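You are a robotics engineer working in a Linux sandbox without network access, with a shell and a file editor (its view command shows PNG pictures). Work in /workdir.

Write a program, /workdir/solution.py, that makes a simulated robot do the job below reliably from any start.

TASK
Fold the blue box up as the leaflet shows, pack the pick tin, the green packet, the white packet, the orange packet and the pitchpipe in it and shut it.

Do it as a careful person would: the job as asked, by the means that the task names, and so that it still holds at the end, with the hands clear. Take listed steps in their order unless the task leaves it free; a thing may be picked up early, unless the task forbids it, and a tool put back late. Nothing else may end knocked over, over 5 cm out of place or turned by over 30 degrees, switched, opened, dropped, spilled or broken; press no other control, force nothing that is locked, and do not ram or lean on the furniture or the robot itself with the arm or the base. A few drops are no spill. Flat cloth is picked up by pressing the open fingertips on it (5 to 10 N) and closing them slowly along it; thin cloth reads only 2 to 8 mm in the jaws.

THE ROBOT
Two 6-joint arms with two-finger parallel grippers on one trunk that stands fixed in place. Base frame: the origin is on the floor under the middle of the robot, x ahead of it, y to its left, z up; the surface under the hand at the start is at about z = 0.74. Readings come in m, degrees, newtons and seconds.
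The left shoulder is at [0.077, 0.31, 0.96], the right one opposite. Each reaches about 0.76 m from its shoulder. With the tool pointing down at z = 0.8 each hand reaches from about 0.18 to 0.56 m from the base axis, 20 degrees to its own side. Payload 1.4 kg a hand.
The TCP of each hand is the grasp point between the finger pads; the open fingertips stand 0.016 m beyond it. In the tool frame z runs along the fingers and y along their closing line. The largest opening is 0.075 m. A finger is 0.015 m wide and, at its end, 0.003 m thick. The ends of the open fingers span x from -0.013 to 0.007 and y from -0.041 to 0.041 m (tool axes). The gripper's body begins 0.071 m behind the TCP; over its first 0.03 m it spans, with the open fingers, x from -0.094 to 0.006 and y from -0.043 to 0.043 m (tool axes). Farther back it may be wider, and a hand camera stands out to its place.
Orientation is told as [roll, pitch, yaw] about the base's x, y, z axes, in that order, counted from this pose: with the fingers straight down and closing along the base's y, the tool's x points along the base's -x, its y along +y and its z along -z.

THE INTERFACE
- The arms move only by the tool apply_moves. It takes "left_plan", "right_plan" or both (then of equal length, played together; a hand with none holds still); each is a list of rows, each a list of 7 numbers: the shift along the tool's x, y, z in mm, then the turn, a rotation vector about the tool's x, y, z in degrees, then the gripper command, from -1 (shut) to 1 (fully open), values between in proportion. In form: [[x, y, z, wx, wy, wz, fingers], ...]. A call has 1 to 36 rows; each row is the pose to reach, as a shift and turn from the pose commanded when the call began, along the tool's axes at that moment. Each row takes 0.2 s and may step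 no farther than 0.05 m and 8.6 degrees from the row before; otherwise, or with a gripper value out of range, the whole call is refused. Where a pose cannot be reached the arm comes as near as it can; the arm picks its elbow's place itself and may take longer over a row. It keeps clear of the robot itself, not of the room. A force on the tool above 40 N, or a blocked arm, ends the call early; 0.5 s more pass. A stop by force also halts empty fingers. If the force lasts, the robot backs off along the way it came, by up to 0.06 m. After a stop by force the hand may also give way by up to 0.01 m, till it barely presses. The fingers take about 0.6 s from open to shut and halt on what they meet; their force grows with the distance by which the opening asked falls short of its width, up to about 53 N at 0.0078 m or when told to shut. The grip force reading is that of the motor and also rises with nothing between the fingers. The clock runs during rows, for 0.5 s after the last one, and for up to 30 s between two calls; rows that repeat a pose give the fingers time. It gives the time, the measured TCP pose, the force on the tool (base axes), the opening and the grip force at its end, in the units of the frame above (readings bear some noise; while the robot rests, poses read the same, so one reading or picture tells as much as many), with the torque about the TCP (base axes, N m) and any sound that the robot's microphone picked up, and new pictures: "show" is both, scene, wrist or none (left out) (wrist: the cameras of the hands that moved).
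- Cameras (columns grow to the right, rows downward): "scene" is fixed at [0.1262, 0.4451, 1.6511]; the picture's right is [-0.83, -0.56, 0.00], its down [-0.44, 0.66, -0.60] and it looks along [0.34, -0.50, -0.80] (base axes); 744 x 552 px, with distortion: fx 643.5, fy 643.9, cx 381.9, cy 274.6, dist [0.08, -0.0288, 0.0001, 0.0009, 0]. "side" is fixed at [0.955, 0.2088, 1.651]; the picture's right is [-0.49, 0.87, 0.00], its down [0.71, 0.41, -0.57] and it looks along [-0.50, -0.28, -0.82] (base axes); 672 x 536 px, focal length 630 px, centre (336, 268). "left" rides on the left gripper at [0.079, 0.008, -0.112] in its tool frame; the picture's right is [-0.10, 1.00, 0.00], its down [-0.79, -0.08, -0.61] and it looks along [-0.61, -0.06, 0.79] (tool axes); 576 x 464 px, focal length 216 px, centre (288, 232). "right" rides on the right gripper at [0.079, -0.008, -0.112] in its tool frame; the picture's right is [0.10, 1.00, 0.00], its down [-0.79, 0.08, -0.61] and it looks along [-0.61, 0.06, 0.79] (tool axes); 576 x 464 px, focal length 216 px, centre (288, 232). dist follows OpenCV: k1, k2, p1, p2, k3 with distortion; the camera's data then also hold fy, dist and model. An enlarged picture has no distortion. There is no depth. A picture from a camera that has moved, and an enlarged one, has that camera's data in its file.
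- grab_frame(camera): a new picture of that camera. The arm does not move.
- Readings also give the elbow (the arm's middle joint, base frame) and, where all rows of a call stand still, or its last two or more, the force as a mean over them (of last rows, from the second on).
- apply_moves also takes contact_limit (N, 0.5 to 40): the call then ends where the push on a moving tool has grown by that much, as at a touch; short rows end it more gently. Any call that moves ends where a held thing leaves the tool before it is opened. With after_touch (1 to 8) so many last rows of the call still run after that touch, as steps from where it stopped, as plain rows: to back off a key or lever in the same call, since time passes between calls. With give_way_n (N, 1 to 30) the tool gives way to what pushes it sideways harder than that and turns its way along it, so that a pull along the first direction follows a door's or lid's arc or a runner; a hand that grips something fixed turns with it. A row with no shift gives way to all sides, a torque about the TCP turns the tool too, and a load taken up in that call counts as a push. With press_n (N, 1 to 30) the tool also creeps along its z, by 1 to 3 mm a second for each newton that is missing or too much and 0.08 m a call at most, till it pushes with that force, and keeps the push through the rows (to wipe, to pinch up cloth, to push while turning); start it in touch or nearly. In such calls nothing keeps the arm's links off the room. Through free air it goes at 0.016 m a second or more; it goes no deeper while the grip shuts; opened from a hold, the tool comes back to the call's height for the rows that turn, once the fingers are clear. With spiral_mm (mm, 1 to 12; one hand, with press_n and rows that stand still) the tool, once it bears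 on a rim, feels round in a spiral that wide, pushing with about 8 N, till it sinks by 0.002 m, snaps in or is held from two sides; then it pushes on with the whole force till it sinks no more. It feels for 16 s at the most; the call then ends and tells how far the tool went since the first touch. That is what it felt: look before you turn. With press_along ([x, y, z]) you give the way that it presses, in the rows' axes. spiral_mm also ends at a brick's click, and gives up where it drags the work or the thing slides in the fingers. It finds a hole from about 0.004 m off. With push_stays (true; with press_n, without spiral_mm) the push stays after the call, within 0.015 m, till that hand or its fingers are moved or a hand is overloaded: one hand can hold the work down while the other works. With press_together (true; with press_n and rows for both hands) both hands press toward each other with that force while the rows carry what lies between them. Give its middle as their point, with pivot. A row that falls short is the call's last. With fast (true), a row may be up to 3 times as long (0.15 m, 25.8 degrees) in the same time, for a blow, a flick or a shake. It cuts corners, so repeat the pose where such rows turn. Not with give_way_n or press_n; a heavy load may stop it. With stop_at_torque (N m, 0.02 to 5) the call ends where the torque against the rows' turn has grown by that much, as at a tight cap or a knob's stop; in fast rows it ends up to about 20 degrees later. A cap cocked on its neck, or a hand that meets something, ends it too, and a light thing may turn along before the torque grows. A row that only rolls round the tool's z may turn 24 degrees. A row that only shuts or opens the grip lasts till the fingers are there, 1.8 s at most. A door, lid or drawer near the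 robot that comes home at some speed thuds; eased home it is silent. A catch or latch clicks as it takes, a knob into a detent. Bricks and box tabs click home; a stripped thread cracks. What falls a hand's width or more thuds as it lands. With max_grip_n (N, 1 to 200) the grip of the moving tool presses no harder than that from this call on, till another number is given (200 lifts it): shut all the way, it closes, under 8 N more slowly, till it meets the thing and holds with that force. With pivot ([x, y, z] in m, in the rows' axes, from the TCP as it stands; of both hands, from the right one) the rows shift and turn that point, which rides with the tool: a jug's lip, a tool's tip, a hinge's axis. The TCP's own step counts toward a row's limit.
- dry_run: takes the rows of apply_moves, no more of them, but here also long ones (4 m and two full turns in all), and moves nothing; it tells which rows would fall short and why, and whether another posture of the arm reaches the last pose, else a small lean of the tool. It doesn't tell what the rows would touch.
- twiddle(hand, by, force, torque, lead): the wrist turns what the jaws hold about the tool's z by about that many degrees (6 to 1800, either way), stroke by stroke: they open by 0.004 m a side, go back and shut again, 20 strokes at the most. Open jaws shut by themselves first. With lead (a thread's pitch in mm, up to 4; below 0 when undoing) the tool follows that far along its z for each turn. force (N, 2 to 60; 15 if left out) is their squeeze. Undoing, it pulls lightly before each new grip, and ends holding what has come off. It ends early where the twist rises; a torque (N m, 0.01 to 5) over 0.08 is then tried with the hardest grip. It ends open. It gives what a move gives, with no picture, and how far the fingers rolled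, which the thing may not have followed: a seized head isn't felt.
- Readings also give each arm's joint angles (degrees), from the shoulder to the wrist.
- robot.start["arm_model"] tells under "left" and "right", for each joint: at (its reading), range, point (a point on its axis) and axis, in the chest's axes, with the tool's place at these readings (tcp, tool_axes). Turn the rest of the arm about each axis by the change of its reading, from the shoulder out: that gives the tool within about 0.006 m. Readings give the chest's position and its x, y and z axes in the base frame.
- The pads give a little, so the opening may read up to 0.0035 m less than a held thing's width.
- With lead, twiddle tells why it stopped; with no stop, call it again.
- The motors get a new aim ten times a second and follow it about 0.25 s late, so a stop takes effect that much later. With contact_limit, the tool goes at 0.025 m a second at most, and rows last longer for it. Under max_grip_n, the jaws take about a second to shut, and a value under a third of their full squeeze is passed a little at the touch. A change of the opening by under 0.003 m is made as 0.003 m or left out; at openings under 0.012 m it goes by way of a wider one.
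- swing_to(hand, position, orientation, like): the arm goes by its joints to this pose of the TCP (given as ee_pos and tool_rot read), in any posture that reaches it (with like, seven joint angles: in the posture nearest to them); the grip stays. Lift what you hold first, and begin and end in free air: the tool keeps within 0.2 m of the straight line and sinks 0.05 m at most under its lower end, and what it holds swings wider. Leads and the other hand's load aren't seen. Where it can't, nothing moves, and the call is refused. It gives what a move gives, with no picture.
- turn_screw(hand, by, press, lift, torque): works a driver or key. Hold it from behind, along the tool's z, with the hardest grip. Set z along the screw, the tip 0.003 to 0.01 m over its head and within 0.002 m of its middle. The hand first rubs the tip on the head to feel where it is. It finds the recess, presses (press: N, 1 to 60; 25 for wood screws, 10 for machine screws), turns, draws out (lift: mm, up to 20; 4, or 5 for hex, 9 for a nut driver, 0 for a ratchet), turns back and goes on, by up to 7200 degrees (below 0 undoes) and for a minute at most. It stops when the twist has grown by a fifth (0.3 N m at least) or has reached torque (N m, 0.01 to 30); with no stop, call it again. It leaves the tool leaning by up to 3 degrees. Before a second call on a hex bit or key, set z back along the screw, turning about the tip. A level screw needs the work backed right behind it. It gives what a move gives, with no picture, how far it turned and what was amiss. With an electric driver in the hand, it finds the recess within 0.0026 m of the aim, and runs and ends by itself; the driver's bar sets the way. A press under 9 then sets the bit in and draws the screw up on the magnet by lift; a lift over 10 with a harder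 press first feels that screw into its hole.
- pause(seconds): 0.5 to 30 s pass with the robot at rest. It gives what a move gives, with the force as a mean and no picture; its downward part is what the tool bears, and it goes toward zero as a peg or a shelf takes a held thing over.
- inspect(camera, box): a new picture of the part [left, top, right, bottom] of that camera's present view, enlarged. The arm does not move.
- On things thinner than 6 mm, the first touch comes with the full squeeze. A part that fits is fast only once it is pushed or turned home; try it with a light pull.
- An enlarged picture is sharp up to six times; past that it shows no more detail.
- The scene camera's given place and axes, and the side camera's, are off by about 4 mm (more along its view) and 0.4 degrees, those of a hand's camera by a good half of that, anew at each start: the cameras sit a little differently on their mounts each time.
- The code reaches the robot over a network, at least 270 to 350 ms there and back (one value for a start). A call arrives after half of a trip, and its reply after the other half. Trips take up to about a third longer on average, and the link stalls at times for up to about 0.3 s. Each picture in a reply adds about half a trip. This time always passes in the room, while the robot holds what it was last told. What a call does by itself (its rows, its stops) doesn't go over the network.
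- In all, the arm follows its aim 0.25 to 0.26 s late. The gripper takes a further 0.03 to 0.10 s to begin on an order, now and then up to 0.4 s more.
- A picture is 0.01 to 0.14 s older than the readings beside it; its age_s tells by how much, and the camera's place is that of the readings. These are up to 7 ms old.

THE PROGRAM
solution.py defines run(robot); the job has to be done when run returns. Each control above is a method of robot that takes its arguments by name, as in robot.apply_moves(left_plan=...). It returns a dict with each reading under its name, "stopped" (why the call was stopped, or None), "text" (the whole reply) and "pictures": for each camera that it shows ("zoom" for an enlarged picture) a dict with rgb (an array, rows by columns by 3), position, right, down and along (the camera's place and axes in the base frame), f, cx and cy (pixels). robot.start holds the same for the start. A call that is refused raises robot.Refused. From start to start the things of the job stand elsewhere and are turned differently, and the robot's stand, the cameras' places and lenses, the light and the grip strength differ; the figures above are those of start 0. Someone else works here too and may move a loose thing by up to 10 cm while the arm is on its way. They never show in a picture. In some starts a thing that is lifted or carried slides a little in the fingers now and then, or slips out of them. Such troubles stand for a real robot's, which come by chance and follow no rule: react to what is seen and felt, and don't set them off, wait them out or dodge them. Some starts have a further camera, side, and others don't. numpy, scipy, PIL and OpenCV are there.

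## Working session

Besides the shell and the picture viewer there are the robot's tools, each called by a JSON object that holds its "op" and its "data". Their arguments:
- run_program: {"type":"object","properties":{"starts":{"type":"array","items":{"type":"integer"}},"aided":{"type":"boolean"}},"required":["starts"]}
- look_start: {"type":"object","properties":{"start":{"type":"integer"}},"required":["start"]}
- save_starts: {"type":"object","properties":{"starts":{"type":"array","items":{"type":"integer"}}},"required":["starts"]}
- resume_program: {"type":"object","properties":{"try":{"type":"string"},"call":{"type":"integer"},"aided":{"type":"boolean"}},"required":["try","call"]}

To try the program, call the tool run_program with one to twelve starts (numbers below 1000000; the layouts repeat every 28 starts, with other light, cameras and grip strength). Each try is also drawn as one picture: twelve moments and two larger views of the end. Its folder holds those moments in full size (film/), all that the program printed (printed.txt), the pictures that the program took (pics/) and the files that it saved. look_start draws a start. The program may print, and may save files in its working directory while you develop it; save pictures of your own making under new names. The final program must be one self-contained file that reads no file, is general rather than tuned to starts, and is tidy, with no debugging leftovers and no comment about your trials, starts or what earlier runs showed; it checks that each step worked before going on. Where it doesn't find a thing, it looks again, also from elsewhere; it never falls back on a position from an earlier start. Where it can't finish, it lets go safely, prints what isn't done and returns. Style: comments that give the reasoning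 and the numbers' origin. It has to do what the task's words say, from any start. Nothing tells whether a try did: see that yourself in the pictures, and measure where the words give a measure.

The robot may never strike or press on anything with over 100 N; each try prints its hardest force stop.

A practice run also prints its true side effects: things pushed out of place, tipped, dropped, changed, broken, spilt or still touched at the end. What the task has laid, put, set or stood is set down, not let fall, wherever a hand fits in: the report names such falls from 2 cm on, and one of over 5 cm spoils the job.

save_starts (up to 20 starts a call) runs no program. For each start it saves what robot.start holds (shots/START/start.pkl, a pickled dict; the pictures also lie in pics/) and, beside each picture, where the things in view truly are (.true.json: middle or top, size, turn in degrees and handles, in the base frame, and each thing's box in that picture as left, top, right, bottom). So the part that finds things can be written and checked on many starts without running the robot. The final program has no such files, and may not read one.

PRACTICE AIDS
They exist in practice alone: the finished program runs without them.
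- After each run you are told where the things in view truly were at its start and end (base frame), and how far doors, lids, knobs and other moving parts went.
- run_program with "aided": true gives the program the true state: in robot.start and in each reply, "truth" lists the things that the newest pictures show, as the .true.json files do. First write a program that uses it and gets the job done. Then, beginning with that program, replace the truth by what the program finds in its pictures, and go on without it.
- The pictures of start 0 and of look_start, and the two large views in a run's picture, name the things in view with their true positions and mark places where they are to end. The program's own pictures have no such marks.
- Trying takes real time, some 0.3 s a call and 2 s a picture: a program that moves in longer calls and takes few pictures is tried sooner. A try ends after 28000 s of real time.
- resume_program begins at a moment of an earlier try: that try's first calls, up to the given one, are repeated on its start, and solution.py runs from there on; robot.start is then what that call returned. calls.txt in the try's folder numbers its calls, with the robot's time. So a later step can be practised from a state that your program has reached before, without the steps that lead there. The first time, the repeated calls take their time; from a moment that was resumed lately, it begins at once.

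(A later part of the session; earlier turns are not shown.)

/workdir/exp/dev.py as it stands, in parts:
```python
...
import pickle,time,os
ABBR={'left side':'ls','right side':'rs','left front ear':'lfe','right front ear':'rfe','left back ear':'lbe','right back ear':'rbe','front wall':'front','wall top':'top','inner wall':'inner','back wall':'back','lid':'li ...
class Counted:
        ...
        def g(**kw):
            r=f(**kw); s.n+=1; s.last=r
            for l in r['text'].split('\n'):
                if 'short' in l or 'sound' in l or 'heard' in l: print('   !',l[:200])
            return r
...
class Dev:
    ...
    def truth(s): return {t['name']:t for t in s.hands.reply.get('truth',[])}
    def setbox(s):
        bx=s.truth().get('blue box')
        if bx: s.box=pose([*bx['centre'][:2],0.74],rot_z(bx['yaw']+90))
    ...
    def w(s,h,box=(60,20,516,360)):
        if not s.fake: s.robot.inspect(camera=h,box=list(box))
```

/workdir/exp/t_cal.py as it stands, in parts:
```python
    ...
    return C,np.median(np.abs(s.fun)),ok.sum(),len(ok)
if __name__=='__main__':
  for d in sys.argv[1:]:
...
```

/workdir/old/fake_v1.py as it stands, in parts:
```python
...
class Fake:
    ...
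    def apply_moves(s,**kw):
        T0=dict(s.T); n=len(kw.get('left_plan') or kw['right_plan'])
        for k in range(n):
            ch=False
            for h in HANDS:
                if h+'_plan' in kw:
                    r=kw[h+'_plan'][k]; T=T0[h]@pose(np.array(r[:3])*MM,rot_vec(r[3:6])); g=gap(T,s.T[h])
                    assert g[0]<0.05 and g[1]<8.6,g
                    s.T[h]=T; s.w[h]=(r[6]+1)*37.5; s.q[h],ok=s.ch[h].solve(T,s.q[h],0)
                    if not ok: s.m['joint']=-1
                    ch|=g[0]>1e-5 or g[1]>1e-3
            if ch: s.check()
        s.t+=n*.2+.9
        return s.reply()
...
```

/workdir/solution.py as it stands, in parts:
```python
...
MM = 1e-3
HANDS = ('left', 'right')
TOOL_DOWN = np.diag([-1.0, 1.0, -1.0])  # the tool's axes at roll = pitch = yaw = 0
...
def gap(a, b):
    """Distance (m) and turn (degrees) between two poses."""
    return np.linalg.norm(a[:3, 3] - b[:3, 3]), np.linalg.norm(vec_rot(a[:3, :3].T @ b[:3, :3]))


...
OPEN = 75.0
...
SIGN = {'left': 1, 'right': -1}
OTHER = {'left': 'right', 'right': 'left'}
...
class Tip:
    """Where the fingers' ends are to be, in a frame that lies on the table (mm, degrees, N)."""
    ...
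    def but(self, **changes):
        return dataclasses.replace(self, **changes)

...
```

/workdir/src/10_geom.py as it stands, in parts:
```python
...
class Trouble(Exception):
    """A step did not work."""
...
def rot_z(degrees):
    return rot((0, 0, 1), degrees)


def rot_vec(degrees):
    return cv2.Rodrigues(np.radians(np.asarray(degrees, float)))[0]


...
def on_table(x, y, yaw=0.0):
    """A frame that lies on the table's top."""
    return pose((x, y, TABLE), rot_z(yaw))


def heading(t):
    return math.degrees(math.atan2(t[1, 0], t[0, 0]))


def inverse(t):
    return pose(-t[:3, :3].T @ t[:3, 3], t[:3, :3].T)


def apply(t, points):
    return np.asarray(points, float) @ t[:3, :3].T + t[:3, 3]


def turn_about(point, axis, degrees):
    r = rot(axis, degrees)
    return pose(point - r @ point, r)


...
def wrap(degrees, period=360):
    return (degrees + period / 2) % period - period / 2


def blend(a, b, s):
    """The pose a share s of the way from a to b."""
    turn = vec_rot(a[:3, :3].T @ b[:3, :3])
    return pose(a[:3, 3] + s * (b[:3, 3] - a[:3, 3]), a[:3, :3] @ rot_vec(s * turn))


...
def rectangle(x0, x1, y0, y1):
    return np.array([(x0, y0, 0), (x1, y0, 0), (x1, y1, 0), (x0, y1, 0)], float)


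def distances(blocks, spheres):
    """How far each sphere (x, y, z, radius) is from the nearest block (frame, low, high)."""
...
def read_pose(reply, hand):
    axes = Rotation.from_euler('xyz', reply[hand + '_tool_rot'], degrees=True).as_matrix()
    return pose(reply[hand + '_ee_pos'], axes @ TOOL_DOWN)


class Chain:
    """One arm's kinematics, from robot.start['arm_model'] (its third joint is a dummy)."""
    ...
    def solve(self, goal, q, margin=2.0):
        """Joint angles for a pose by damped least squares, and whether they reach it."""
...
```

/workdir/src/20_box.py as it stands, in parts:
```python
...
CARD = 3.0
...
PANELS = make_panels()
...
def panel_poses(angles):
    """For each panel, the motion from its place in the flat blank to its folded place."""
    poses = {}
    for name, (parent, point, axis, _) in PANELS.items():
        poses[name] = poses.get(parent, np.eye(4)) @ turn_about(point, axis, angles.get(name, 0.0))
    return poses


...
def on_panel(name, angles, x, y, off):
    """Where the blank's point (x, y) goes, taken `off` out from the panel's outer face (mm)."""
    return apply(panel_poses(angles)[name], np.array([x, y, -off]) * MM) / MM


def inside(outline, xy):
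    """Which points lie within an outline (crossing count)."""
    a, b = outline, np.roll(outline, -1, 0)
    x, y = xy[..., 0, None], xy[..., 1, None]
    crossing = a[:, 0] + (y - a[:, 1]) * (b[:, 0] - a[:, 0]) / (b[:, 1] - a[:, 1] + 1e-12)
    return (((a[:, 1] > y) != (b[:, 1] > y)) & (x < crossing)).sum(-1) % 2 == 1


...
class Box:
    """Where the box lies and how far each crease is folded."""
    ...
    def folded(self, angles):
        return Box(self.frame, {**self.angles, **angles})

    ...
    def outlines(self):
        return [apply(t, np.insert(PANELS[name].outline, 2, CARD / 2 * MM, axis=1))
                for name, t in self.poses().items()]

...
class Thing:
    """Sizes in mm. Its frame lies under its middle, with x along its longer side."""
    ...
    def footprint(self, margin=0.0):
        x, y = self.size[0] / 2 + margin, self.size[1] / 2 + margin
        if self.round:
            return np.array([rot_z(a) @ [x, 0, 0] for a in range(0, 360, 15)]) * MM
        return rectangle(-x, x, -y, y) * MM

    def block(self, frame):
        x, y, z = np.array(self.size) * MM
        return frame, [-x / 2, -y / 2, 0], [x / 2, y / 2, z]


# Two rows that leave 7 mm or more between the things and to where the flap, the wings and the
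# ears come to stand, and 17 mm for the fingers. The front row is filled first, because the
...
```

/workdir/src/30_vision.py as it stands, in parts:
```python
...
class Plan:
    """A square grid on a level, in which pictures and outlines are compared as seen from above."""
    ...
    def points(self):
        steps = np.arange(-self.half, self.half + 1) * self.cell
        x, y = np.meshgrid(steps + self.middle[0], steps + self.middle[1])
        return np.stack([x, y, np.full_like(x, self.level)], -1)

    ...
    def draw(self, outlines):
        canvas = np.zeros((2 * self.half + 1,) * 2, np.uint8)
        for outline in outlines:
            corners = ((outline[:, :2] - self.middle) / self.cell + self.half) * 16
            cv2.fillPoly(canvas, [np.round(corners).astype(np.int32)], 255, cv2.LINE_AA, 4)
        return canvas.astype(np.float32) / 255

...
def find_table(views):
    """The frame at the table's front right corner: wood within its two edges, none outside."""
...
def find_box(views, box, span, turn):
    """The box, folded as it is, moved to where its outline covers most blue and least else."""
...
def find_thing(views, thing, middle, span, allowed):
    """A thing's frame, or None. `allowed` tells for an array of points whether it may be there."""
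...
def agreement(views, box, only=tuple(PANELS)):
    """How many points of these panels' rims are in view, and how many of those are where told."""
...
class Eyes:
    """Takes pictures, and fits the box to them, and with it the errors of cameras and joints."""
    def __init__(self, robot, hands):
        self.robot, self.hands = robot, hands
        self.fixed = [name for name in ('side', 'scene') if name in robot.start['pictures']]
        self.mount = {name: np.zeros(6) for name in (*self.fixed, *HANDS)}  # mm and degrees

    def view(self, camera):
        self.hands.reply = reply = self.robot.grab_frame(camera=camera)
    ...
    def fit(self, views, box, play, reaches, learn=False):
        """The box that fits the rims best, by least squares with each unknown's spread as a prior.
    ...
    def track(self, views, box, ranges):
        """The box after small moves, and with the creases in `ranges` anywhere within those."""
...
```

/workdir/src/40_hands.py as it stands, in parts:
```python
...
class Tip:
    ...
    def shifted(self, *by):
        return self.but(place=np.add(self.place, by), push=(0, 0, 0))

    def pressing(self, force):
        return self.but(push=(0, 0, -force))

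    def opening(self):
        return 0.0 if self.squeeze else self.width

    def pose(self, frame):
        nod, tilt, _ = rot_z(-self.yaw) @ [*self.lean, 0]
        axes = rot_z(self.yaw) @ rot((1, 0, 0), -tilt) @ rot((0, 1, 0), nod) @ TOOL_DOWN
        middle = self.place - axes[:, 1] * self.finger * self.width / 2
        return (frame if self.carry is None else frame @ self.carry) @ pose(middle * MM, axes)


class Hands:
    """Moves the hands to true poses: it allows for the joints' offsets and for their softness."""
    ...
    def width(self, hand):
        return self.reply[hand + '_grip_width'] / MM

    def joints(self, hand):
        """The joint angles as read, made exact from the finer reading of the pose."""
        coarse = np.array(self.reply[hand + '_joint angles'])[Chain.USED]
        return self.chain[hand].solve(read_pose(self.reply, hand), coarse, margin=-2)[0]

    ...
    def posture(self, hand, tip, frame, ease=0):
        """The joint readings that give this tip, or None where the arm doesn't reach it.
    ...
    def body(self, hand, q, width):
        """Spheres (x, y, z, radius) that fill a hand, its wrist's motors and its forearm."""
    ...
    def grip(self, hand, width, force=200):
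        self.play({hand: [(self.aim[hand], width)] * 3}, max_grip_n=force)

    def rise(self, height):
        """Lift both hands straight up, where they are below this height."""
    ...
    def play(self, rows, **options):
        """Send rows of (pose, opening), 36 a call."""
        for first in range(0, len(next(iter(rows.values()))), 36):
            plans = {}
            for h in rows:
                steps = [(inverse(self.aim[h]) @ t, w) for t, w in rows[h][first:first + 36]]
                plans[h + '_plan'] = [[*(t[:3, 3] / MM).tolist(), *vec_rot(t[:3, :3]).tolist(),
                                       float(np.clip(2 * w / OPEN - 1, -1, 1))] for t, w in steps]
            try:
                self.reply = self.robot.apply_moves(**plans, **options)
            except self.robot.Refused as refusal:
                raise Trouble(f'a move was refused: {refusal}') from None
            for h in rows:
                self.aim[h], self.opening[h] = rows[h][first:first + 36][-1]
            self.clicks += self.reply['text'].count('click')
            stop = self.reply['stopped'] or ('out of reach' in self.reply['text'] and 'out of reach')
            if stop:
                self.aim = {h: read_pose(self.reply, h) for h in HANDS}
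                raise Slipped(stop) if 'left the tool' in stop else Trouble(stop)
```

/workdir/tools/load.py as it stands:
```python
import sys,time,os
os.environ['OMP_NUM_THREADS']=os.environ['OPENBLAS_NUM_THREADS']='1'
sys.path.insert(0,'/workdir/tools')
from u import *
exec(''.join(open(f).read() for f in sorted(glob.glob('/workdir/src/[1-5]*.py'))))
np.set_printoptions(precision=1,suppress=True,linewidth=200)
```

View /workdir/v/a.jpg

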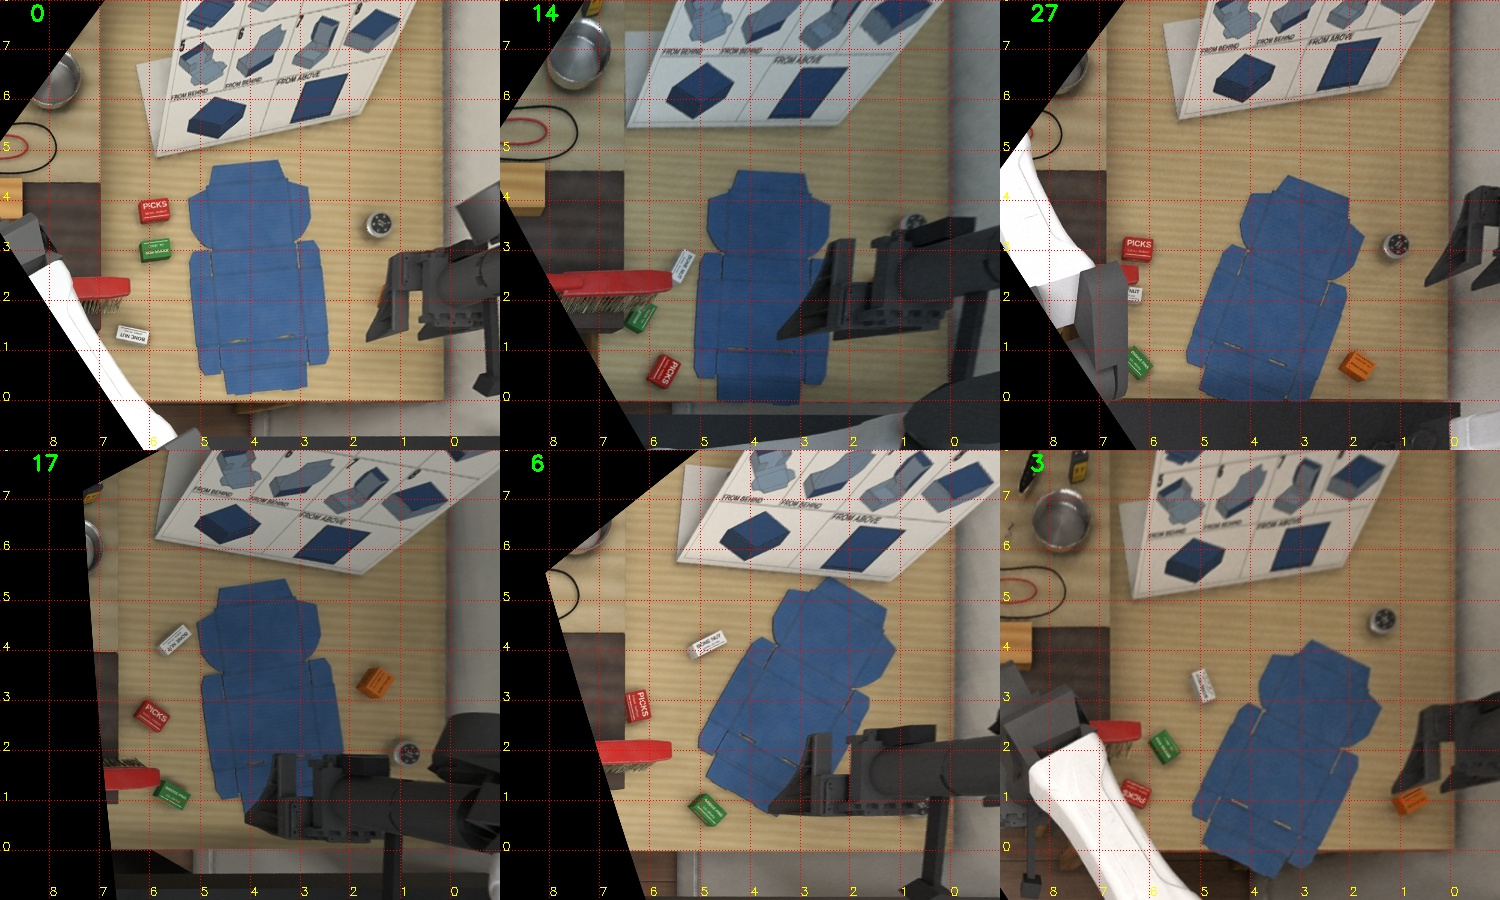

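```bash
cd /workdir && cat > src/50_place.py <<'E'


# --------------------------------------------------------------------------- the workplace

# What stands around the table, as blocks in the frame at its front right corner (m).
ROOM = [((0, 0, -0.05), (0.8, 0.7, 0)),  # the table itself
        ((-0.1, -0.2, -0.7), (1, -0.005, 1)),  # the wall
        ((0.03, 0.72, -0.7), (1, 1.5, 0.11)),  # the bench
        ((0.14, 0.675, 0.11), (0.19, 0.97, 0.19)),  # the brush that overhangs the bench
        ((0.53, 0.1, 0), (0.8, 0.65, 0.3))]  # the leaflet
# Where the fingers come down beside the flat blank, for its sides and for the lid's wings.
LANES = [rectangle(-20, 45, -165, 165) * MM, rectangle(95, 155, -165, 165) * MM]


def distance_map(plan, outlines):
    """For each cell of a plan, how far it is from the nearest outline (m)."""
    return cv2.distanceTransform(np.uint8(plan.draw(outlines) < 0.3), cv2.DIST_L2, 5) * plan.cell


class Workplace:
    """What is known of the table, the box and the things, and the moves that all steps share."""

    def __init__(self, robot):
        self.hands = Hands(robot)
        self.eyes = Eyes(robot, self.hands)
        self.table = self.box = None
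        self.station = None  # the frame at which the box is to lie for the present step
        self.doubts = {}  # for each crease that has been worked since the last look: its range
        self.places = {}  # the frames of the things that lie on the table
        self.packed = {}  # and of those in the box, in its own frame

    # ---- moving

    def blocks(self, without=None):
        return ([BEAM] + [(self.table, *block) for block in ROOM] + self.box.blocks()
                + [thing.block(frame) for thing, frame in self.places.items() if thing != without])

    def go(self, step=30, turn=8, dwell=0.0, frame=None, **ways):
        self.hands.go(self.box.frame if frame is None else frame, ways, step, turn, dwell)

    def travel(self, frame=None, **goals):
        self.hands.travel(self.box.frame if frame is None else frame, goals, self.blocks())

    def parked(self, hand):
        """A place (in the box's frame) at which a hand is out of the other's way and sees the box."""
        return Tip((-40, SIGN[hand] * 175, 170), (0, 0), -SIGN[hand] * 35)

    def approach(self, **goals):
        """Bring the hands over their work, park an idle one, and see that the box is still there."""
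        goals = {h: goals.get(h) or self.parked(h) for h in HANDS}
        before = self.box.frame
        self.travel(**goals)
        self.look()
        if self.misplaced():
            raise Trouble('the box has been moved')
        if gap(before, self.box.frame)[0] > 0.008:
            self.travel(**goals)

    def let_go(self):
        """Open the jaws a little where they are, and take the hands up."""
        for hand in HANDS:
            self.hands.aim[hand] = read_pose(self.hands.reply, hand)
            self.hands.grip(hand, min(OPEN, self.hands.width(hand) + 16))
        self.hands.rise(TABLE + 0.13)

    def until(self, what, done, attempt, tries=4):
        """Repeat an attempt until the pictures show that it has worked."""
        for _ in range(tries):
            if done():
                return
            try:
                self.settle()
                attempt()
            except Trouble as trouble:
                print(f'Could not {what} ({trouble}); looking again.')
                self.let_go()
            self.look(step_back=True)
        if not done():
            raise Trouble(f'could not {what}')

    # ---- looking

    def angle(self, crease):
        return self.box.angles.get(crease, 0.0)

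    def expect(self, creases):
        """Note what a move should do to some creases: (likely, least, most) for each."""
        self.box = self.box.folded({name: likely for name, (likely, _, _) in creases.items()})
        self.doubts.update({name: span for name, (_, *span) in creases.items()})

    def tour(self):
        """Views of the blank from postures like those of the work, spread over each joint's range."""
        middle = apply(self.box.frame, [0.058, 0, 0])
        frame = on_table(min(middle[0], 0.5), middle[1], heading(self.table))
        views = self.eyes.views(())
        for (x, y, z), (nod, tilt), yaw in (((-140, 150, 170), (12, 0), -25),
                                            ((-190, 90, 75), (-3, 8), -80),
                                            ((-70, 110, 75), (-12, 25), -35),
                                            ((40, 130, 90), (-28, 15), 0),
                                            ((-110, 140, 100), (0, 10), 15)):
            goals = {h: Tip((x, s * y, z), (nod, s * tilt), s * yaw) for h, s in SIGN.items()}
            self.travel(frame, **goals)
            views += [self.eyes.view(hand) for hand in HANDS]
        return views + self.eyes.views(())

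    def survey(self):
        """Find the table, the blank and the things, and learn the errors of cameras and joints."""
        self.hands.rise(1.04)
        self.hands.travel(np.eye(4), {'left': Tip((270, 430, 1020))}, [BEAM])
        for _ in range(3):
            views = self.eyes.views(())
            self.table, _ = find_table(views)
            self.box, _ = find_box(views, Box(on_table(0.45, 0), {}), 0.35, 180)
            views = self.tour()
            self.eyes.forget()
            self.box = self.eyes.fit(views, self.box, {}, (25, 18, 12, 8, 5, 3, 2), learn=True)
            # Had the blank been moved meanwhile, the views before and after would not both agree.
            if all(met > 0.7 * n - 20 for n, met in (agreement([v], self.box) for v in views)):
                break
        else:
            raise Trouble('could not find the flat blue box')
        self.table, _ = find_table(views)
        for thing in THINGS:
            self.find(thing, views, apply(self.table, [0.26, 0.35, 0]), 0.45)

    def look(self, step_back=False):
        """Bring the box's place and creases up to date, if need be also from other places."""
        def fits(box):
            in_view, met = agreement(views, box)
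            return met > max(60, 0.65 * in_view)

        for shift in (None, (0, 0, 0), (-50, -40, 50)):
            if shift and step_back:
                self.travel(**{h: self.parked(h).shifted(*np.multiply(shift, (1, s, 1)))
                               for h, s in SIGN.items()})
            views = self.eyes.views(HANDS)
            box = self.eyes.track(views, self.box, self.doubts)
            if not fits(box):
                box = self.eyes.track(views, find_box(views, self.box, 0.15, 45)[0], self.doubts)
            if fits(box):
                self.box, self.doubts = box, {}
                return views
        raise Trouble('the box is not to be seen as it should be')

    def on_top(self, points, margin=0.0):
        """Which points lie on the table, this far within its edges and short of the leaflet."""
        x, y = np.moveaxis(apply(inverse(self.table), points)[..., :2], -1, 0)
        return (x > margin) & (x < 0.56 - margin) & (y > margin) & (y < 0.71 - margin)

    def find(self, thing, views, middle, span):
        frame = find_thing(views, thing, middle, span, self.on_top)
        if frame is not None:
            self.places[thing] = frame
        return frame is not None

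    def locate(self, thing, hand):
        """Look at a thing from where the hand is; if it is not there, look all over the table."""
        if thing in self.places:
            views = self.eyes.views([hand])
            if any(self.find(thing, views, self.places[thing][:3, 3], s) for s in (0.01, 0.15)):
                return
        views = []
        for x, y, yaw in ((0.1, 0.16, -20), (0.08, 0.2, 15), (0.22, 0.17, 0)):
            self.travel(self.table, **{h: Tip((x / MM, (0.35 + s * y) / MM, 190), (5, 0), s * yaw)
                                       for h, s in SIGN.items()})
            views += self.eyes.views(HANDS)
            if self.find(thing, views, apply(self.table, [0.26, 0.35, 0]), 0.45):
                return
        raise Trouble(f'the {thing.name} is not to be seen')

    # ---- sliding things over the table

    def slide(self, hand, tip, start, end, force):
        """Press on what lies at `start` and take it along to `end`.

        The pads grip better than the table does. Its friction holds the soft arm back, so the push
        is let off slowly at the end, which lets the arm catch up."""
        there = tip.but(carry=inverse(start) @ end)
        self.go(frame=start, **{hand: [tip.shifted(0, 0, 12)]})
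        self.go(frame=start, step=6, **{hand: [tip, tip.pressing(force)]})
        self.go(frame=start, step=15, turn=5, **{hand: [there.pressing(force)]})
        self.go(frame=start, **{hand: [there.pressing(force * k / 4) for k in (3, 2, 1, 0)]
                                + [there.shifted(0, 0, 8), there.shifted(0, 0, 60)]})

    def presser(self, start, end, height, width, without=None):
        """A hand and a tip that can slide something between two frames, and the room they have."""
        options = []
        for hand in HANDS:
            # The hand nods toward its shoulder, about the line through both fingertips.
            away = apply(inverse(blend(start, end, 0.5)), self.hands.chain[hand].points[0])
            yaw = math.degrees(math.atan2(-away[1], -away[0]))
            for nod in range(-6, -52, -5):
                tip = Tip((0, 0, height), (rot_z(yaw) @ [nod, 0, 0])[:2], yaw, width)
                room = self.room_for(hand, [(t, blend(start, end, s)) for s in (0, 0.5, 1) for t in
                                            (tip.shifted(0, 0, 12), tip.shifted(0, 0, 50))], without)
                if room is not None:
                    options.append((min(room, 0.008) + nod * 1e-4, hand, tip, room))
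                    break
        return max(options, key=lambda option: option[0])[1:] if options else (None, None, -1.0)

    def room_for(self, hand, tips, without=None):
        """The least room around a hand at these (tip, frame); None if it doesn't reach them."""
        room, blocks = np.inf, self.blocks(without)
        for tip, frame in tips:
            q = self.hands.posture(hand, tip, frame)
            if q is None:
                return None
            room = min(room, distances(blocks, self.hands.body(hand, q, tip.width)).min())
        return room

    def free_spots(self, thing, keep_out):
        """The frames, nearest first, to which a thing can be slid straight, clear of `keep_out`."""
        here = self.places[thing]
        plan = Plan(here[:3, 3], 0.3, 0.005)
        others = [apply(frame, t.footprint()) for t, frame in self.places.items() if t != thing]
        in_way = distance_map(plan, others + self.box.outlines())
        radius = np.linalg.norm(thing.footprint(), axis=1).max()
        good = self.on_top(plan.points, 0.065) & (distance_map(plan, others + keep_out) > radius + 0.016)
        offsets = np.indices(in_way.shape) - plan.half
        for share in np.linspace(0.1, 1, 10):
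            rows, columns = np.round(plan.half + share * offsets).astype(int)
            good &= in_way[rows, columns] > min(radius, in_way[plan.half, plan.half] - 0.004)
        spots = plan.points[::3, ::3][good[::3, ::3]]
        return [pose(spot, here[:3, :3])
                for spot in spots[np.argsort(np.linalg.norm(spots - here[:3, 3], axis=1))]]

    def shift_thing(self, thing, spots):
        """Slide a thing to the first of these spots that a hand can take it to."""
        start = self.places[thing]
        for end in itertools.islice(spots, 12):
            hand, tip, room = self.presser(start, end, thing.size[2], 0, thing)
            if room > 0.004:
                break
        else:
            return False
        self.travel(start, **{hand: tip.shifted(0, 0, 50)})
        self.locate(thing, hand)
        found = pose(self.places[thing][:3, 3], start[:3, :3])
        if gap(start, found)[0] < 0.012:
            self.travel(found, **{hand: tip.shifted(0, 0, 50)})
            self.slide(hand, tip, found, end, 8)
            self.places[thing] = pose(end[:3, 3], self.places[thing][:3, :3])
            self.locate(thing, hand)
        return True

    def make_room(self, keep_out):
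        """Slide aside the things that lie within 8 mm of these outlines."""
        def in_the_way(thing):
            plan = Plan(self.places[thing][:3, 3], 0.06, 0.002)
            foot = plan.draw([apply(self.places[thing], thing.footprint(8))])
            return (foot * plan.draw(keep_out)).max() > 0.5

        for _ in range(3):
            for thing in list(self.places):
                if in_the_way(thing):
                    self.shift_thing(thing, self.free_spots(thing, keep_out))

    def misplaced(self, strictness=1.0):
        shift, turn = gap(self.box.frame, self.station)
        return not self.packed and max(shift / 0.016, turn / 6) * strictness > 1

    def settle(self, strictness=1.0):
        """Drag the box to its station with the open fingertips pressed on its floor."""
        for _ in range(8):
            if not self.misplaced(strictness):
                return
            strictness = 2.0
            # A flat blank is turned about a point near its middle, where it sweeps least table.
            pivot = pose((0.04 if self.angle('left side') < 30 else 0, 0, 0))
            start, goal = self.box.frame @ pivot, self.station @ pivot
            strokes = math.ceil(gap(start, goal)[1] / 65 + 0.01)
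            way = [blend(start, goal, s) @ inverse(pivot) for s in np.linspace(0, 1, 10 * strokes)]
            self.make_room([o for frame in way for o in Box(frame, self.box.angles).outlines()]
                           + self.work_area())
            end = blend(start, goal, 1 / strokes)
            hand, tip, _ = self.presser(start, end, CARD, 66)
            if hand is None:
                raise Trouble('no hand reaches the box')
            idle = self.parked(OTHER[hand]).but(carry=inverse(start) @ self.station)
            self.travel(start, **{hand: tip.shifted(0, 0, 70), OTHER[hand]: idle})
            self.look()
            if gap(start, self.box.frame @ pivot)[0] < 0.012:
                self.slide(hand, tip, self.box.frame @ pivot, end, 14)
                self.box = Box(end @ inverse(pivot), self.box.angles)
                self.look(step_back=True)
        raise Trouble('the box does not come to its place')

    def work_area(self):
        """The part of the table that the box and the fingers need at the station."""
        return Box(self.station, {}).outlines() + [apply(self.station, lane) for lane in LANES]
E
cat > src/60_job.py <<'E'


# --------------------------------------------------------------------------- the job

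# Card springs back: a crease that is held for 3 s comes to rest at about 0.58 of the angle at
# which it was held. So each one is folded well beyond where it is to stay.
DWELL = 3.0


def behind(panel, angles, x, y, lean, force=0.0, yaw=0.0):
    """Shut fingers that just touch a panel's outer face, with their ends over its point (x, y)."""
    t = panel_poses(angles)[panel]
    tip = Tip(on_panel(panel, angles, x, y, 0), lean, yaw)
    face = apply(inverse(t) @ tip.pose(np.eye(4)), np.vstack([FINE_FACE, FINE_FACE * [1, -1, 1]]) * MM)
    depth = face[inside(PANELS[panel].outline, face[:, :2]), 2].max() / MM
    return tip.but(place=tip.place - t[:3, 2] * depth, push=force * t[:3, 2])


class Job(Workplace):
    """The leaflet's steps. Places are in mm in the box's frame; the right hand does most work."""

    def lay_out(self):
        """Put the blank where both hands reach all of it, with its lid away from the robot."""
        self.station = on_table(0.425, self.lane())
        self.make_room(self.work_area())
        self.settle(2.0)

    def lane(self):
        """The y of the line along which the box is worked: the table's middle, if it is in reach."""
        return np.clip(apply(self.table, [0.19, 0.355, 0])[1], -0.15, -0.06)

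    def prise(self, panel, edge, out, yaw, lean=(0, 0)):
        """Raise a flat panel by some 15 degrees, enough for a finger to get under it.

        One fingertip stands on the card within the crease and the other just beyond the free
        edge. They squeeze lightly, and the hand rocks inward over the inner one."""
        out = np.array(out)

        def tip(rock, z, width=72):
            place = edge + out * (5 - 36 - width / 2)
            return Tip((*place, z), lean - rock * out, yaw, width, -int(np.sign(rot_z(yaw)[:2, 1] @ out)))

        self.approach(right=tip(0, 70))
        self.expect({panel: (14, 0, 40)})
        self.go(right=[tip(-5, 12)])
        self.go(step=8, right=[tip(-5, 4), tip(-5, 4).pressing(13)])
        self.hands.grip('right', 0, 15)
        width, rock = self.hands.width('right'), 0
        for more, dwell in ((15, 0), (30, 2)):
            if self.hands.width('right') > 36:  # else the finger has slid over the edge
                rock = more
                try:
                    self.go(turn=6, dwell=dwell, right=[tip(rock, 3, width).but(squeeze=True).pressing(22)])
                except Slipped:
                    break
        self.hands.opening['right'] = self.hands.width('right')
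        self.hands.go(self.box.frame, {'right': [tip(rock, 10, width).but(width=72)]}, dwell=0.4,
                      max_grip_n=200)
        self.go(right=[tip(rock / 2, 70)])

    def hold(self, hand, tip, force):
        """Press the box down with a hand that is over the place."""
        self.go(**{hand: [tip.shifted(0, 0, 15)]})
        self.go(step=8, **{hand: [tip, tip.pressing(force)]})

    # ---- 2: the sides

    def raise_sides(self):
        def attempt():
            for side, s in SIGN.items():
                panel = side + ' side'
                self.until(f'prise up the {panel}', lambda: self.angle(panel) > 7,
                           lambda: self.prise(panel, (0, s * 133.2), (0, s), 0))
            self.sweep_sides()

        self.until('fold the sides up', lambda: min(self.angle(h + ' side') for h in HANDS) > 62, attempt)

    def sweep_sides(self):
        """Both hands at once, so that their pushes cancel. The card's edge clings to a finger's
        flank, so the tips follow its arc. At 140 degrees the ears meet the flat end walls."""
        def way(s):
            tips = []
            for y, z, lean, force, angle in ((130, 5, 25, 0, 20), (119, 20, 25, 3, 45),
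                                             (101, 28, 22, 4, 70), (90, 33, 18, 5, 90),
                                             (75, 35, 14, 6, 115), (63, 28, 10, 9, 140)):
                a = math.radians(angle)
                push = 0, -s * force * math.sin(a), min(0, force * math.cos(a))
                tips.append(Tip((0, s * y, z), (0, s * lean), push=push))
            return tips

        self.approach(**{h: Tip((0, s * 148, 70), (0, s * 25)) for h, s in SIGN.items()})
        self.expect({h + ' side': (75, 0, 100) for h in HANDS})
        self.go(step=20, **{h: [Tip((0, s * 145, 6), (0, s * 25))] for h, s in SIGN.items()})
        self.go(step=8, dwell=DWELL, **{h: way(s) for h, s in SIGN.items()})
        self.go(step=15, **{h: [Tip((0, s * y, z), (0, s * 15)) for y, z in ((80, 42), (105, 50), (120, 90))]
                            for h, s in SIGN.items()})

    # ---- 3: the ears

    def turn_ears(self):
        for side, (end, e) in itertools.product(HANDS, (('front', -1), ('back', 1))):
            panel = f'{side} {end} ear'
            self.until(f'fold the {panel} in', lambda: self.angle(panel) > 72,
                       lambda: self.turn_ear(panel, side, e))

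    def turn_ear(self, panel, hand, e):
        """Take an ear round its crease (e: -1 in front, 1 behind) and squeeze it against its side,
        while the other hand holds the floor down. The finger starts low and leans out, so that it
        tips the ear's end up; else that end digs into the floor."""
        s, helper = SIGN[hand], OTHER[hand]

        def tip(angle, z, lean, force=0.0, radius=44 if e < 0 else 41):
            c, n = math.cos(math.radians(angle)), math.sin(math.radians(angle))
            nod = 16 if e > 0 else np.clip(8 + angle / 3, 5, 26)
            return Tip((e * (68 + radius * c), s * (89 - radius * n), z), (-nod, s * lean),
                       push=(-e * force * n, -s * force * c, 0))

        first, holder = tip(-22, 9, 30, radius=50), Tip((-35 if e < 0 else 0, -s * 28, CARD), (-5, -s * 26))
        self.approach(**{hand: first.shifted(0, s * 15, 60), helper: holder.shifted(0, 0, 70)})
        self.expect({panel: (88, 0, 120), hand + ' side': (72, 50, 95)})
        self.hold(helper, holder, 22)
        self.go(**{hand: [first]})
        self.go(step=10, dwell=DWELL, **{hand: [
            tip(0, 9, 30), tip(20, 10, 30, 1.5), tip(40, 12, 30, 3), tip(60, 19, 24, 4),
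            tip(80, 27, 16, 4), tip(100, 32, 8, 4), tip(118, 23, 0, 4), tip(135, 14, -2, 5, 38)]})
        self.go(step=15, **{hand: [tip(115, 12, 0), tip(90, 11, 8), tip(65, 11, 12), tip(45, 12, 15),
                                   tip(45, 75, 15)]})
        self.go(**{helper: [holder.shifted(0, 0, 20), holder.shifted(0, 0, 70)]})

    # ---- 4 and 5: the front wall, and the inner wall rolled over it

    def build_front(self):
        def rolled():
            return self.angle('front') > 80 and self.angle('top') + self.angle('inner') > 160

        def attempt():
            if not rolled():
                self.until('prise up the inner wall',
                           lambda: sum(map(self.angle, ('front', 'top', 'inner'))) > 6,
                           lambda: self.prise('inner', (-173.7, -47), (-1, 0), 90))
            self.roll_front(rolled())

        self.hands.clicks = 0
        self.until('lock the front wall', lambda: rolled() and self.hands.clicks >= 2, attempt)

    def roll_front(self, rolled):
        """The left hand pinches the left side upright and presses the box down."""
        slope = 90 - self.angle('left side')
        slant = Tip((5, 87.5, 3), (-8, slope), 0, 34)
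        pinch = Tip((5, 86.5, 3), (-8, 0))
        above = slant.shifted(0, 65 * math.tan(math.radians(slope)), 65)
        self.approach(left=above, right=self.wall_presser(-45).shifted(0, 0, 30) if rolled else
                      self.under_inner_wall()[0].shifted(0, 0, 75))
        self.go(left=[slant.shifted(0, 2, 10)])
        self.go(step=8, dwell=0.4, left=[pinch.but(width=16), pinch.but(width=10).pressing(14),
                                         pinch.pressing(14)])
        if not rolled:
            self.roll_inner_wall()
        # The tabs click home when the wall's top is pressed over them.
        for y in (-45, -15):
            if self.hands.clicks < 2:
                top = self.wall_presser(y)
                self.go(right=[top.shifted(0, 0, 25), top.shifted(0, 0, 7)])
                self.go(step=8, dwell=DWELL, right=[top.pressing(16)])
                self.go(right=[top.shifted(0, 0, 10), top.shifted(0, 0, 25)])
        self.go(left=[pinch.but(width=30).shifted(0, 0, z) for z in (1, 70)])

    @staticmethod
    def wall_presser(y):
        return Tip((-65.5, y, 50), (-5, -22), 30)

    def under_inner_wall(self):
        """The way of a finger under the inner wall's prised-up edge, which it then lifts."""
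        def tip(angle, radius, nod=-14, overlap=7):
            a = math.radians(angle)
            z = max(2.5, 1.5 + 48.4 * math.sin(a) - overlap)
            return Tip((-127.8 - radius * math.cos(a), -45, z), (nod, 0), 90, 0, -1)

        return [tip(10, 58), tip(10, 41), tip(20, 41), tip(35, 41, -18), tip(50, 41, -20, 9),
                tip(65, 41, -20, 11)]

    def roll_inner_wall(self):
        """One finger carries the inner wall up and over, which brings the front wall after it. The
        jaws open meanwhile, so that the other finger comes down outside the front wall."""
        def carried(front, curl, nod=-20, width=0, force=2, off=3.0, pull=0):
            top = max(curl / 4, curl - 90)
            place = on_panel('inner', {'front': front, 'top': top, 'inner': curl - top}, -160.3, -45, off)
            a = math.radians(front + curl)
            return Tip(place, (nod, -8), 90, width, -1,
                       (force * math.sin(a) - pull, 0, min(0, force * math.cos(a))))

        def squeezed(z, width):  # the outer pad stays on the front wall's face
            return Tip((-73.5, -45, z), (0, -8), 90, width, 1)

        entry = self.under_inner_wall()
        self.expect({'front': (90, 0, 100), 'top': (80, 0, 100), 'inner': (98, 0, 110),
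                     **{h + ' side': (90, 60, 95) for h in HANDS}})
        self.go(right=entry[:1])
        self.go(step=7, right=entry[1:])
        self.go(step=10, right=[carried(15, 55), carried(35, 55), carried(50, 55),
                                carried(65, 65, -18, 0, 3), carried(74, 80, -12, 20, 4)])
        self.go(step=8, right=[carried(78, 95, -8, 45, 6, 2, 3), carried(80, 105, -5, 55, 8, 2, 4),
                               carried(82, 118, -5, 55, 8, 2, 4), carried(84, 135, -3, 50, 7, 2, 2),
                               carried(88, 155, 0, 30, 3, 1)])
        # Squeezed low down, the tabs scrape over the floor and snap into its slots.
        self.go(step=6, right=[squeezed(20, 22), squeezed(8, 25)])
        try:
            for z, width in ((8, 21), (9, 17), (10, 13), (11, 9)):
                self.go(step=6, dwell=0.4, right=[squeezed(z, width)])
        except Slipped:
            pass  # the robot takes the snap for something leaving its jaws
        astride = Tip((-68.5, -45, 10), (0, -8), 90)
        self.go(dwell=0.4, right=[astride])
        self.go(right=[astride.but(width=40), astride.but(width=40).shifted(0, -10, 70)])

    # ---- 6 and 7: the back wall, the flap and the wings

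    def crease_back(self):
        self.until('crease the back wall', lambda: self.angle('back') > 28 and self.angle('floor') < 8,
                   self.roll_tray)

    def roll_tray(self):
        """The back wall lies flat between the floor and the lid, out of any finger's reach. So the
        tray is taken by its right side and stood on that wall, which makes the same fold. It is
        then put down nearer to the robot, where the hands reach the lid."""
        def about_crease(tilt, back=0.0, lift=1.0):
            return pose((-back * MM, 0, lift * MM)) @ turn_about(PANELS['floor'].point, (0, 1, 0), tilt)

        tilt = self.angle('floor') if self.angle('floor') > 8 else 0.0
        pinch = Tip((22, -86.5, 13), (-50, 0), carry=about_crease(tilt, lift=0))
        self.approach(right=pinch.but(width=30).shifted(0, 0, 70))
        self.go(right=[pinch.but(width=30).shifted(0, 0, 4)])
        self.go(step=8, dwell=0.4, right=[pinch.but(width=16), pinch.but(width=8), pinch])

        edge = apply(self.table, [0, 0.355, 0])[0]
        self.station = on_table(max(0.35, edge + 0.08), self.lane() - 0.015, -5)
        # Upright, the hand leans 40 degrees outward and reaches only to x = 0.32, so the tray slides
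        # toward the robot as it rolls; its crease stays 25 mm or more within the table's edge.
        slide = (self.station[0, 3] + 0.0715 - max(0.31, edge + 0.025)) / MM
        self.box = Box(self.station, self.box.angles)
        self.expect({'floor': (0, 0, 60), 'back': (38, 0, 60)})

        def rolled(tilt, lift=1.0):
            return pinch.but(carry=about_crease(tilt, slide * max(0, tilt - 8) / 82, lift))

        self.go(step=20, right=[rolled(max(tilt, 8), 3)])
        self.go(step=15, turn=6, dwell=DWELL, right=[rolled(t) for t in (20, 30, 45, 60, 75, 90) if t > tilt])
        self.go(step=15, turn=6, right=[rolled(75), rolled(60, 2), rolled(45, 3), rolled(20, 3),
                                        rolled(0, 2), rolled(0, 0)])
        free = pinch.but(width=24, carry=None)
        self.go(right=[free, free.but(lean=(-35, 0)).shifted(0, 0, 20),
                       free.but(lean=(-20, 0)).shifted(0, 0, 70)])

    def fold_flap(self):
        def attempt():
            self.crease_back()
            self.fork_flap()

        self.until('fold the flap', lambda: self.angle('flap') > 40 and self.angle('back') < 20, attempt)

    def fork_flap(self):
        """The raised lid is taken between the open jaws, one finger behind the flap and one on the
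        lid's face. They shut as they lay the lid back, which folds the flap and flattens the back
        wall again, so that the wings can be pressed against the table."""
        def fork(back, nod, width, inward=25, force=0):
            a = math.radians(back)
            return Tip(on_panel('lid', {'back': back}, 251.5 - inward, -35, -CARD), (nod, -8), 90, width, 1,
                       (force * math.sin(a), 0, -force * math.cos(a)))

        def closing(back, nod, force=0):
            # The flap's end (38.4 mm from its crease) stays at the depth on the outer finger at
            # which it was caught, as it won't slide there.
            slope = math.radians(back + nod)
            share = min(1, (depth - 25 * math.sin(slope)) / 38.4)
            return fork(back, nod, max(25, 38.4 * math.sqrt(1 - share ** 2) + 25 * math.cos(slope) - 4),
                        force=force)

        holder = Tip((-25, 20, CARD), (-14, 0), -20, 60)
        self.approach(left=holder.shifted(0, 0, 80),
                      right=fork(self.angle('back'), -17, 72, 29).shifted(-12, 0, 45))
        self.hold('left', holder, 20)
        back = self.angle('back')
        depth = 63 * math.sin(math.radians(back - 17))
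        self.expect({'back': (10, 0, 45), 'flap': (52, 0, 80)})
        self.go(right=[fork(back, -17, 72, 29)])
        self.go(step=8, right=[closing(back, -17), closing(0.7 * back + 3.6, -20, 1),
                               closing(0.4 * back + 7.2, -24, 2), closing(12, -31, 3)])
        self.go(step=8, dwell=DWELL, right=[fork(10, -28, 8, 8, 2)])
        self.go(step=15, right=[fork(11, -28, 50, 15), fork(22, -25, 50, 15),
                                fork(22, -25, 50, 15).shifted(-20, 0, 50)])
        self.go(left=[holder.shifted(0, 0, 20), holder.shifted(0, 0, 80)])

    def fold_wings(self):
        for side, s in SIGN.items():
            panel = side + ' wing'

            def attempt():
                self.until(f'prise up the {panel}', lambda: self.angle(panel) > 8,
                           lambda: self.prise(panel, (192, s * 120.3), (0, s), 0, (-24, 0)))
                self.sweep_wing(panel, side)

            self.until(f'fold the {panel}', lambda: self.angle(panel) > 86, attempt)

    def sweep_wing(self, panel, hand):
        """One hand presses the lid flat. The other takes the wing over to 160 degrees, with its
        edge 10 mm up the finger's flank all the way."""
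        s, helper = SIGN[hand], OTHER[hand]
        way = [behind(panel, {panel: angle}, 192, s * (120.3 - 10 * math.sin(math.radians(min(90, lean + angle)))),
                      (-24, s * lean), force)
               for angle, lean, force in ((30, 30, 2), (45, 30, 3), (65, 28, 4), (85, 24, 5),
                                          (110, 18, 6), (135, 12, 8), (150, 10, 9), (160, 10, 10))]
        entry = Tip((192, s * 134, 4), (-24, s * 30))
        holder = Tip((192, -s * 12, CARD), (-28, -s * 27))
        self.approach(**{hand: entry.shifted(0, s * 10, 80), helper: holder.shifted(0, 0, 80)})
        self.expect({panel: (95, 0, 120), 'back': (10, 0, 20)})
        self.go(step=15, **{helper: [holder.shifted(0, 0, 35), holder, holder.pressing(22)],
                            hand: [entry.shifted(0, s * 5, 25)]})
        self.go(step=8, **{hand: [entry, entry.shifted(0, -s * 14, 0)]})
        self.go(step=8, dwell=DWELL, **{hand: way})
        self.go(step=15, **{hand: [way[5].shifted(0, 0, 3), way[4].shifted(0, 0, 8),
                                   way[3].shifted(0, s * 8, 20), way[3].shifted(0, s * 20, 60)]})
        self.go(step=15, **{helper: [holder, holder.shifted(0, 0, 30), holder.shifted(0, 0, 85)]})

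    # ---- the things

    def pack(self):
        for thing in THINGS:
            self.until(f'pack the {thing.name}', lambda: thing in self.packed,
                       lambda: self.pack_thing(thing), tries=6)

    def slot(self, thing):
        x, y, _ = thing.slot
        return self.box.frame @ pose((x * MM, y * MM, CARD * MM))

    def grasp(self, thing, frame):
        """(hand, tip, the frame of that tip) for taking a thing from here to its slot, or None."""
        across = thing.size[0 if thing.slot[2] else 1]
        turns = (0, -30, 30, -60, 60) if thing.round else sorted(
            (wrap(heading(frame) - thing.slot[2], 180) + k for k in (-180, 0, 180)), key=abs)[:2]
        hands = sorted(HANDS, key=lambda h: np.linalg.norm(self.hands.chain[h].points[0] - frame[:3, 3]))
        for hand, turn, nod in itertools.product(hands, turns, (-18, -26)):
            tip, start = Tip((0, 0, 5), (nod, 0), 0, min(across + 18, OPEN)), pose(frame[:3, 3], rot_z(turn))
            high = tip.shifted(0, 0, 60)
            room = self.room_for(hand, [(tip, start)] + [(high, blend(start, self.slot(thing), s))
                                                         for s in (0, 1, 0.33, 0.67)], thing)
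            if abs(turn) < 110 and room is not None and room > 0.002:
                return hand, tip, start
        return None

    def pack_thing(self, thing):
        if thing not in self.places:
            self.locate(thing, 'right')
        if not self.grasp(thing, self.places[thing]):
            spots = self.free_spots(thing, self.box.outlines() + [apply(self.box.frame, LANES[0])])
            if not self.shift_thing(thing, (s for s in spots[::2] if self.grasp(thing, s))):
                raise Trouble('no hand can get at it')
            return
        hand, tip, start = self.grasp(thing, self.places[thing])
        idle = self.parked(OTHER[hand]).but(carry=inverse(start) @ self.box.frame)
        self.travel(start, **{hand: tip.shifted(0, 0, 60), OTHER[hand]: idle})
        self.locate(thing, hand)
        found = self.grasp(thing, self.places[thing])
        if not found or found[0] != hand:
            return
        _, tip, start = found
        self.travel(start, **{hand: tip.shifted(0, 0, 40)})
        self.go(frame=start, step=15, dwell=0.2, **{hand: [tip]})
        self.hands.grip(hand, 0, 20)
        across = thing.size[0 if thing.slot[2] else 1]
        if abs(self.hands.width(hand) - across + 1) > 5:
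            raise Trouble('the jaws did not close on it')
        # It is carried just high enough to clear the walls, and set down before the jaws open.
        held = tip.but(width=across, squeeze=True)
        self.go(frame=start, step=20, **{hand: [held.shifted(0, 0, 60)]})
        self.go(frame=self.slot(thing), step=25, **{hand: [held.shifted(0, 0, 57)]})
        self.go(frame=self.slot(thing), step=12, dwell=0.2, **{hand: [held.shifted(0, 0, 8), held.pressing(2)]})
        self.hands.opening[hand] = across + 8
        free = tip.but(width=across + 8)
        self.hands.go(self.slot(thing), {hand: [free]}, dwell=0.4, max_grip_n=200)
        self.go(frame=self.slot(thing), step=15, **{hand: [free.shifted(0, 0, 20), free.shifted(0, 0, 75)]})
        del self.places[thing]
        self.packed[thing] = inverse(self.box.frame) @ self.slot(thing)

    # ---- 8: the lid

    def shut(self):
        self.until('shut the lid', lambda: self.angle('lid') > 85 and self.angle('back') > 80, self.close_lid, 1)

    def close_lid(self):
        def hook(back, lid, flap, nod):
            return behind('flap', {'back': back, 'lid': lid, 'flap': flap}, 267.5, -30, (nod, -18), yaw=90)

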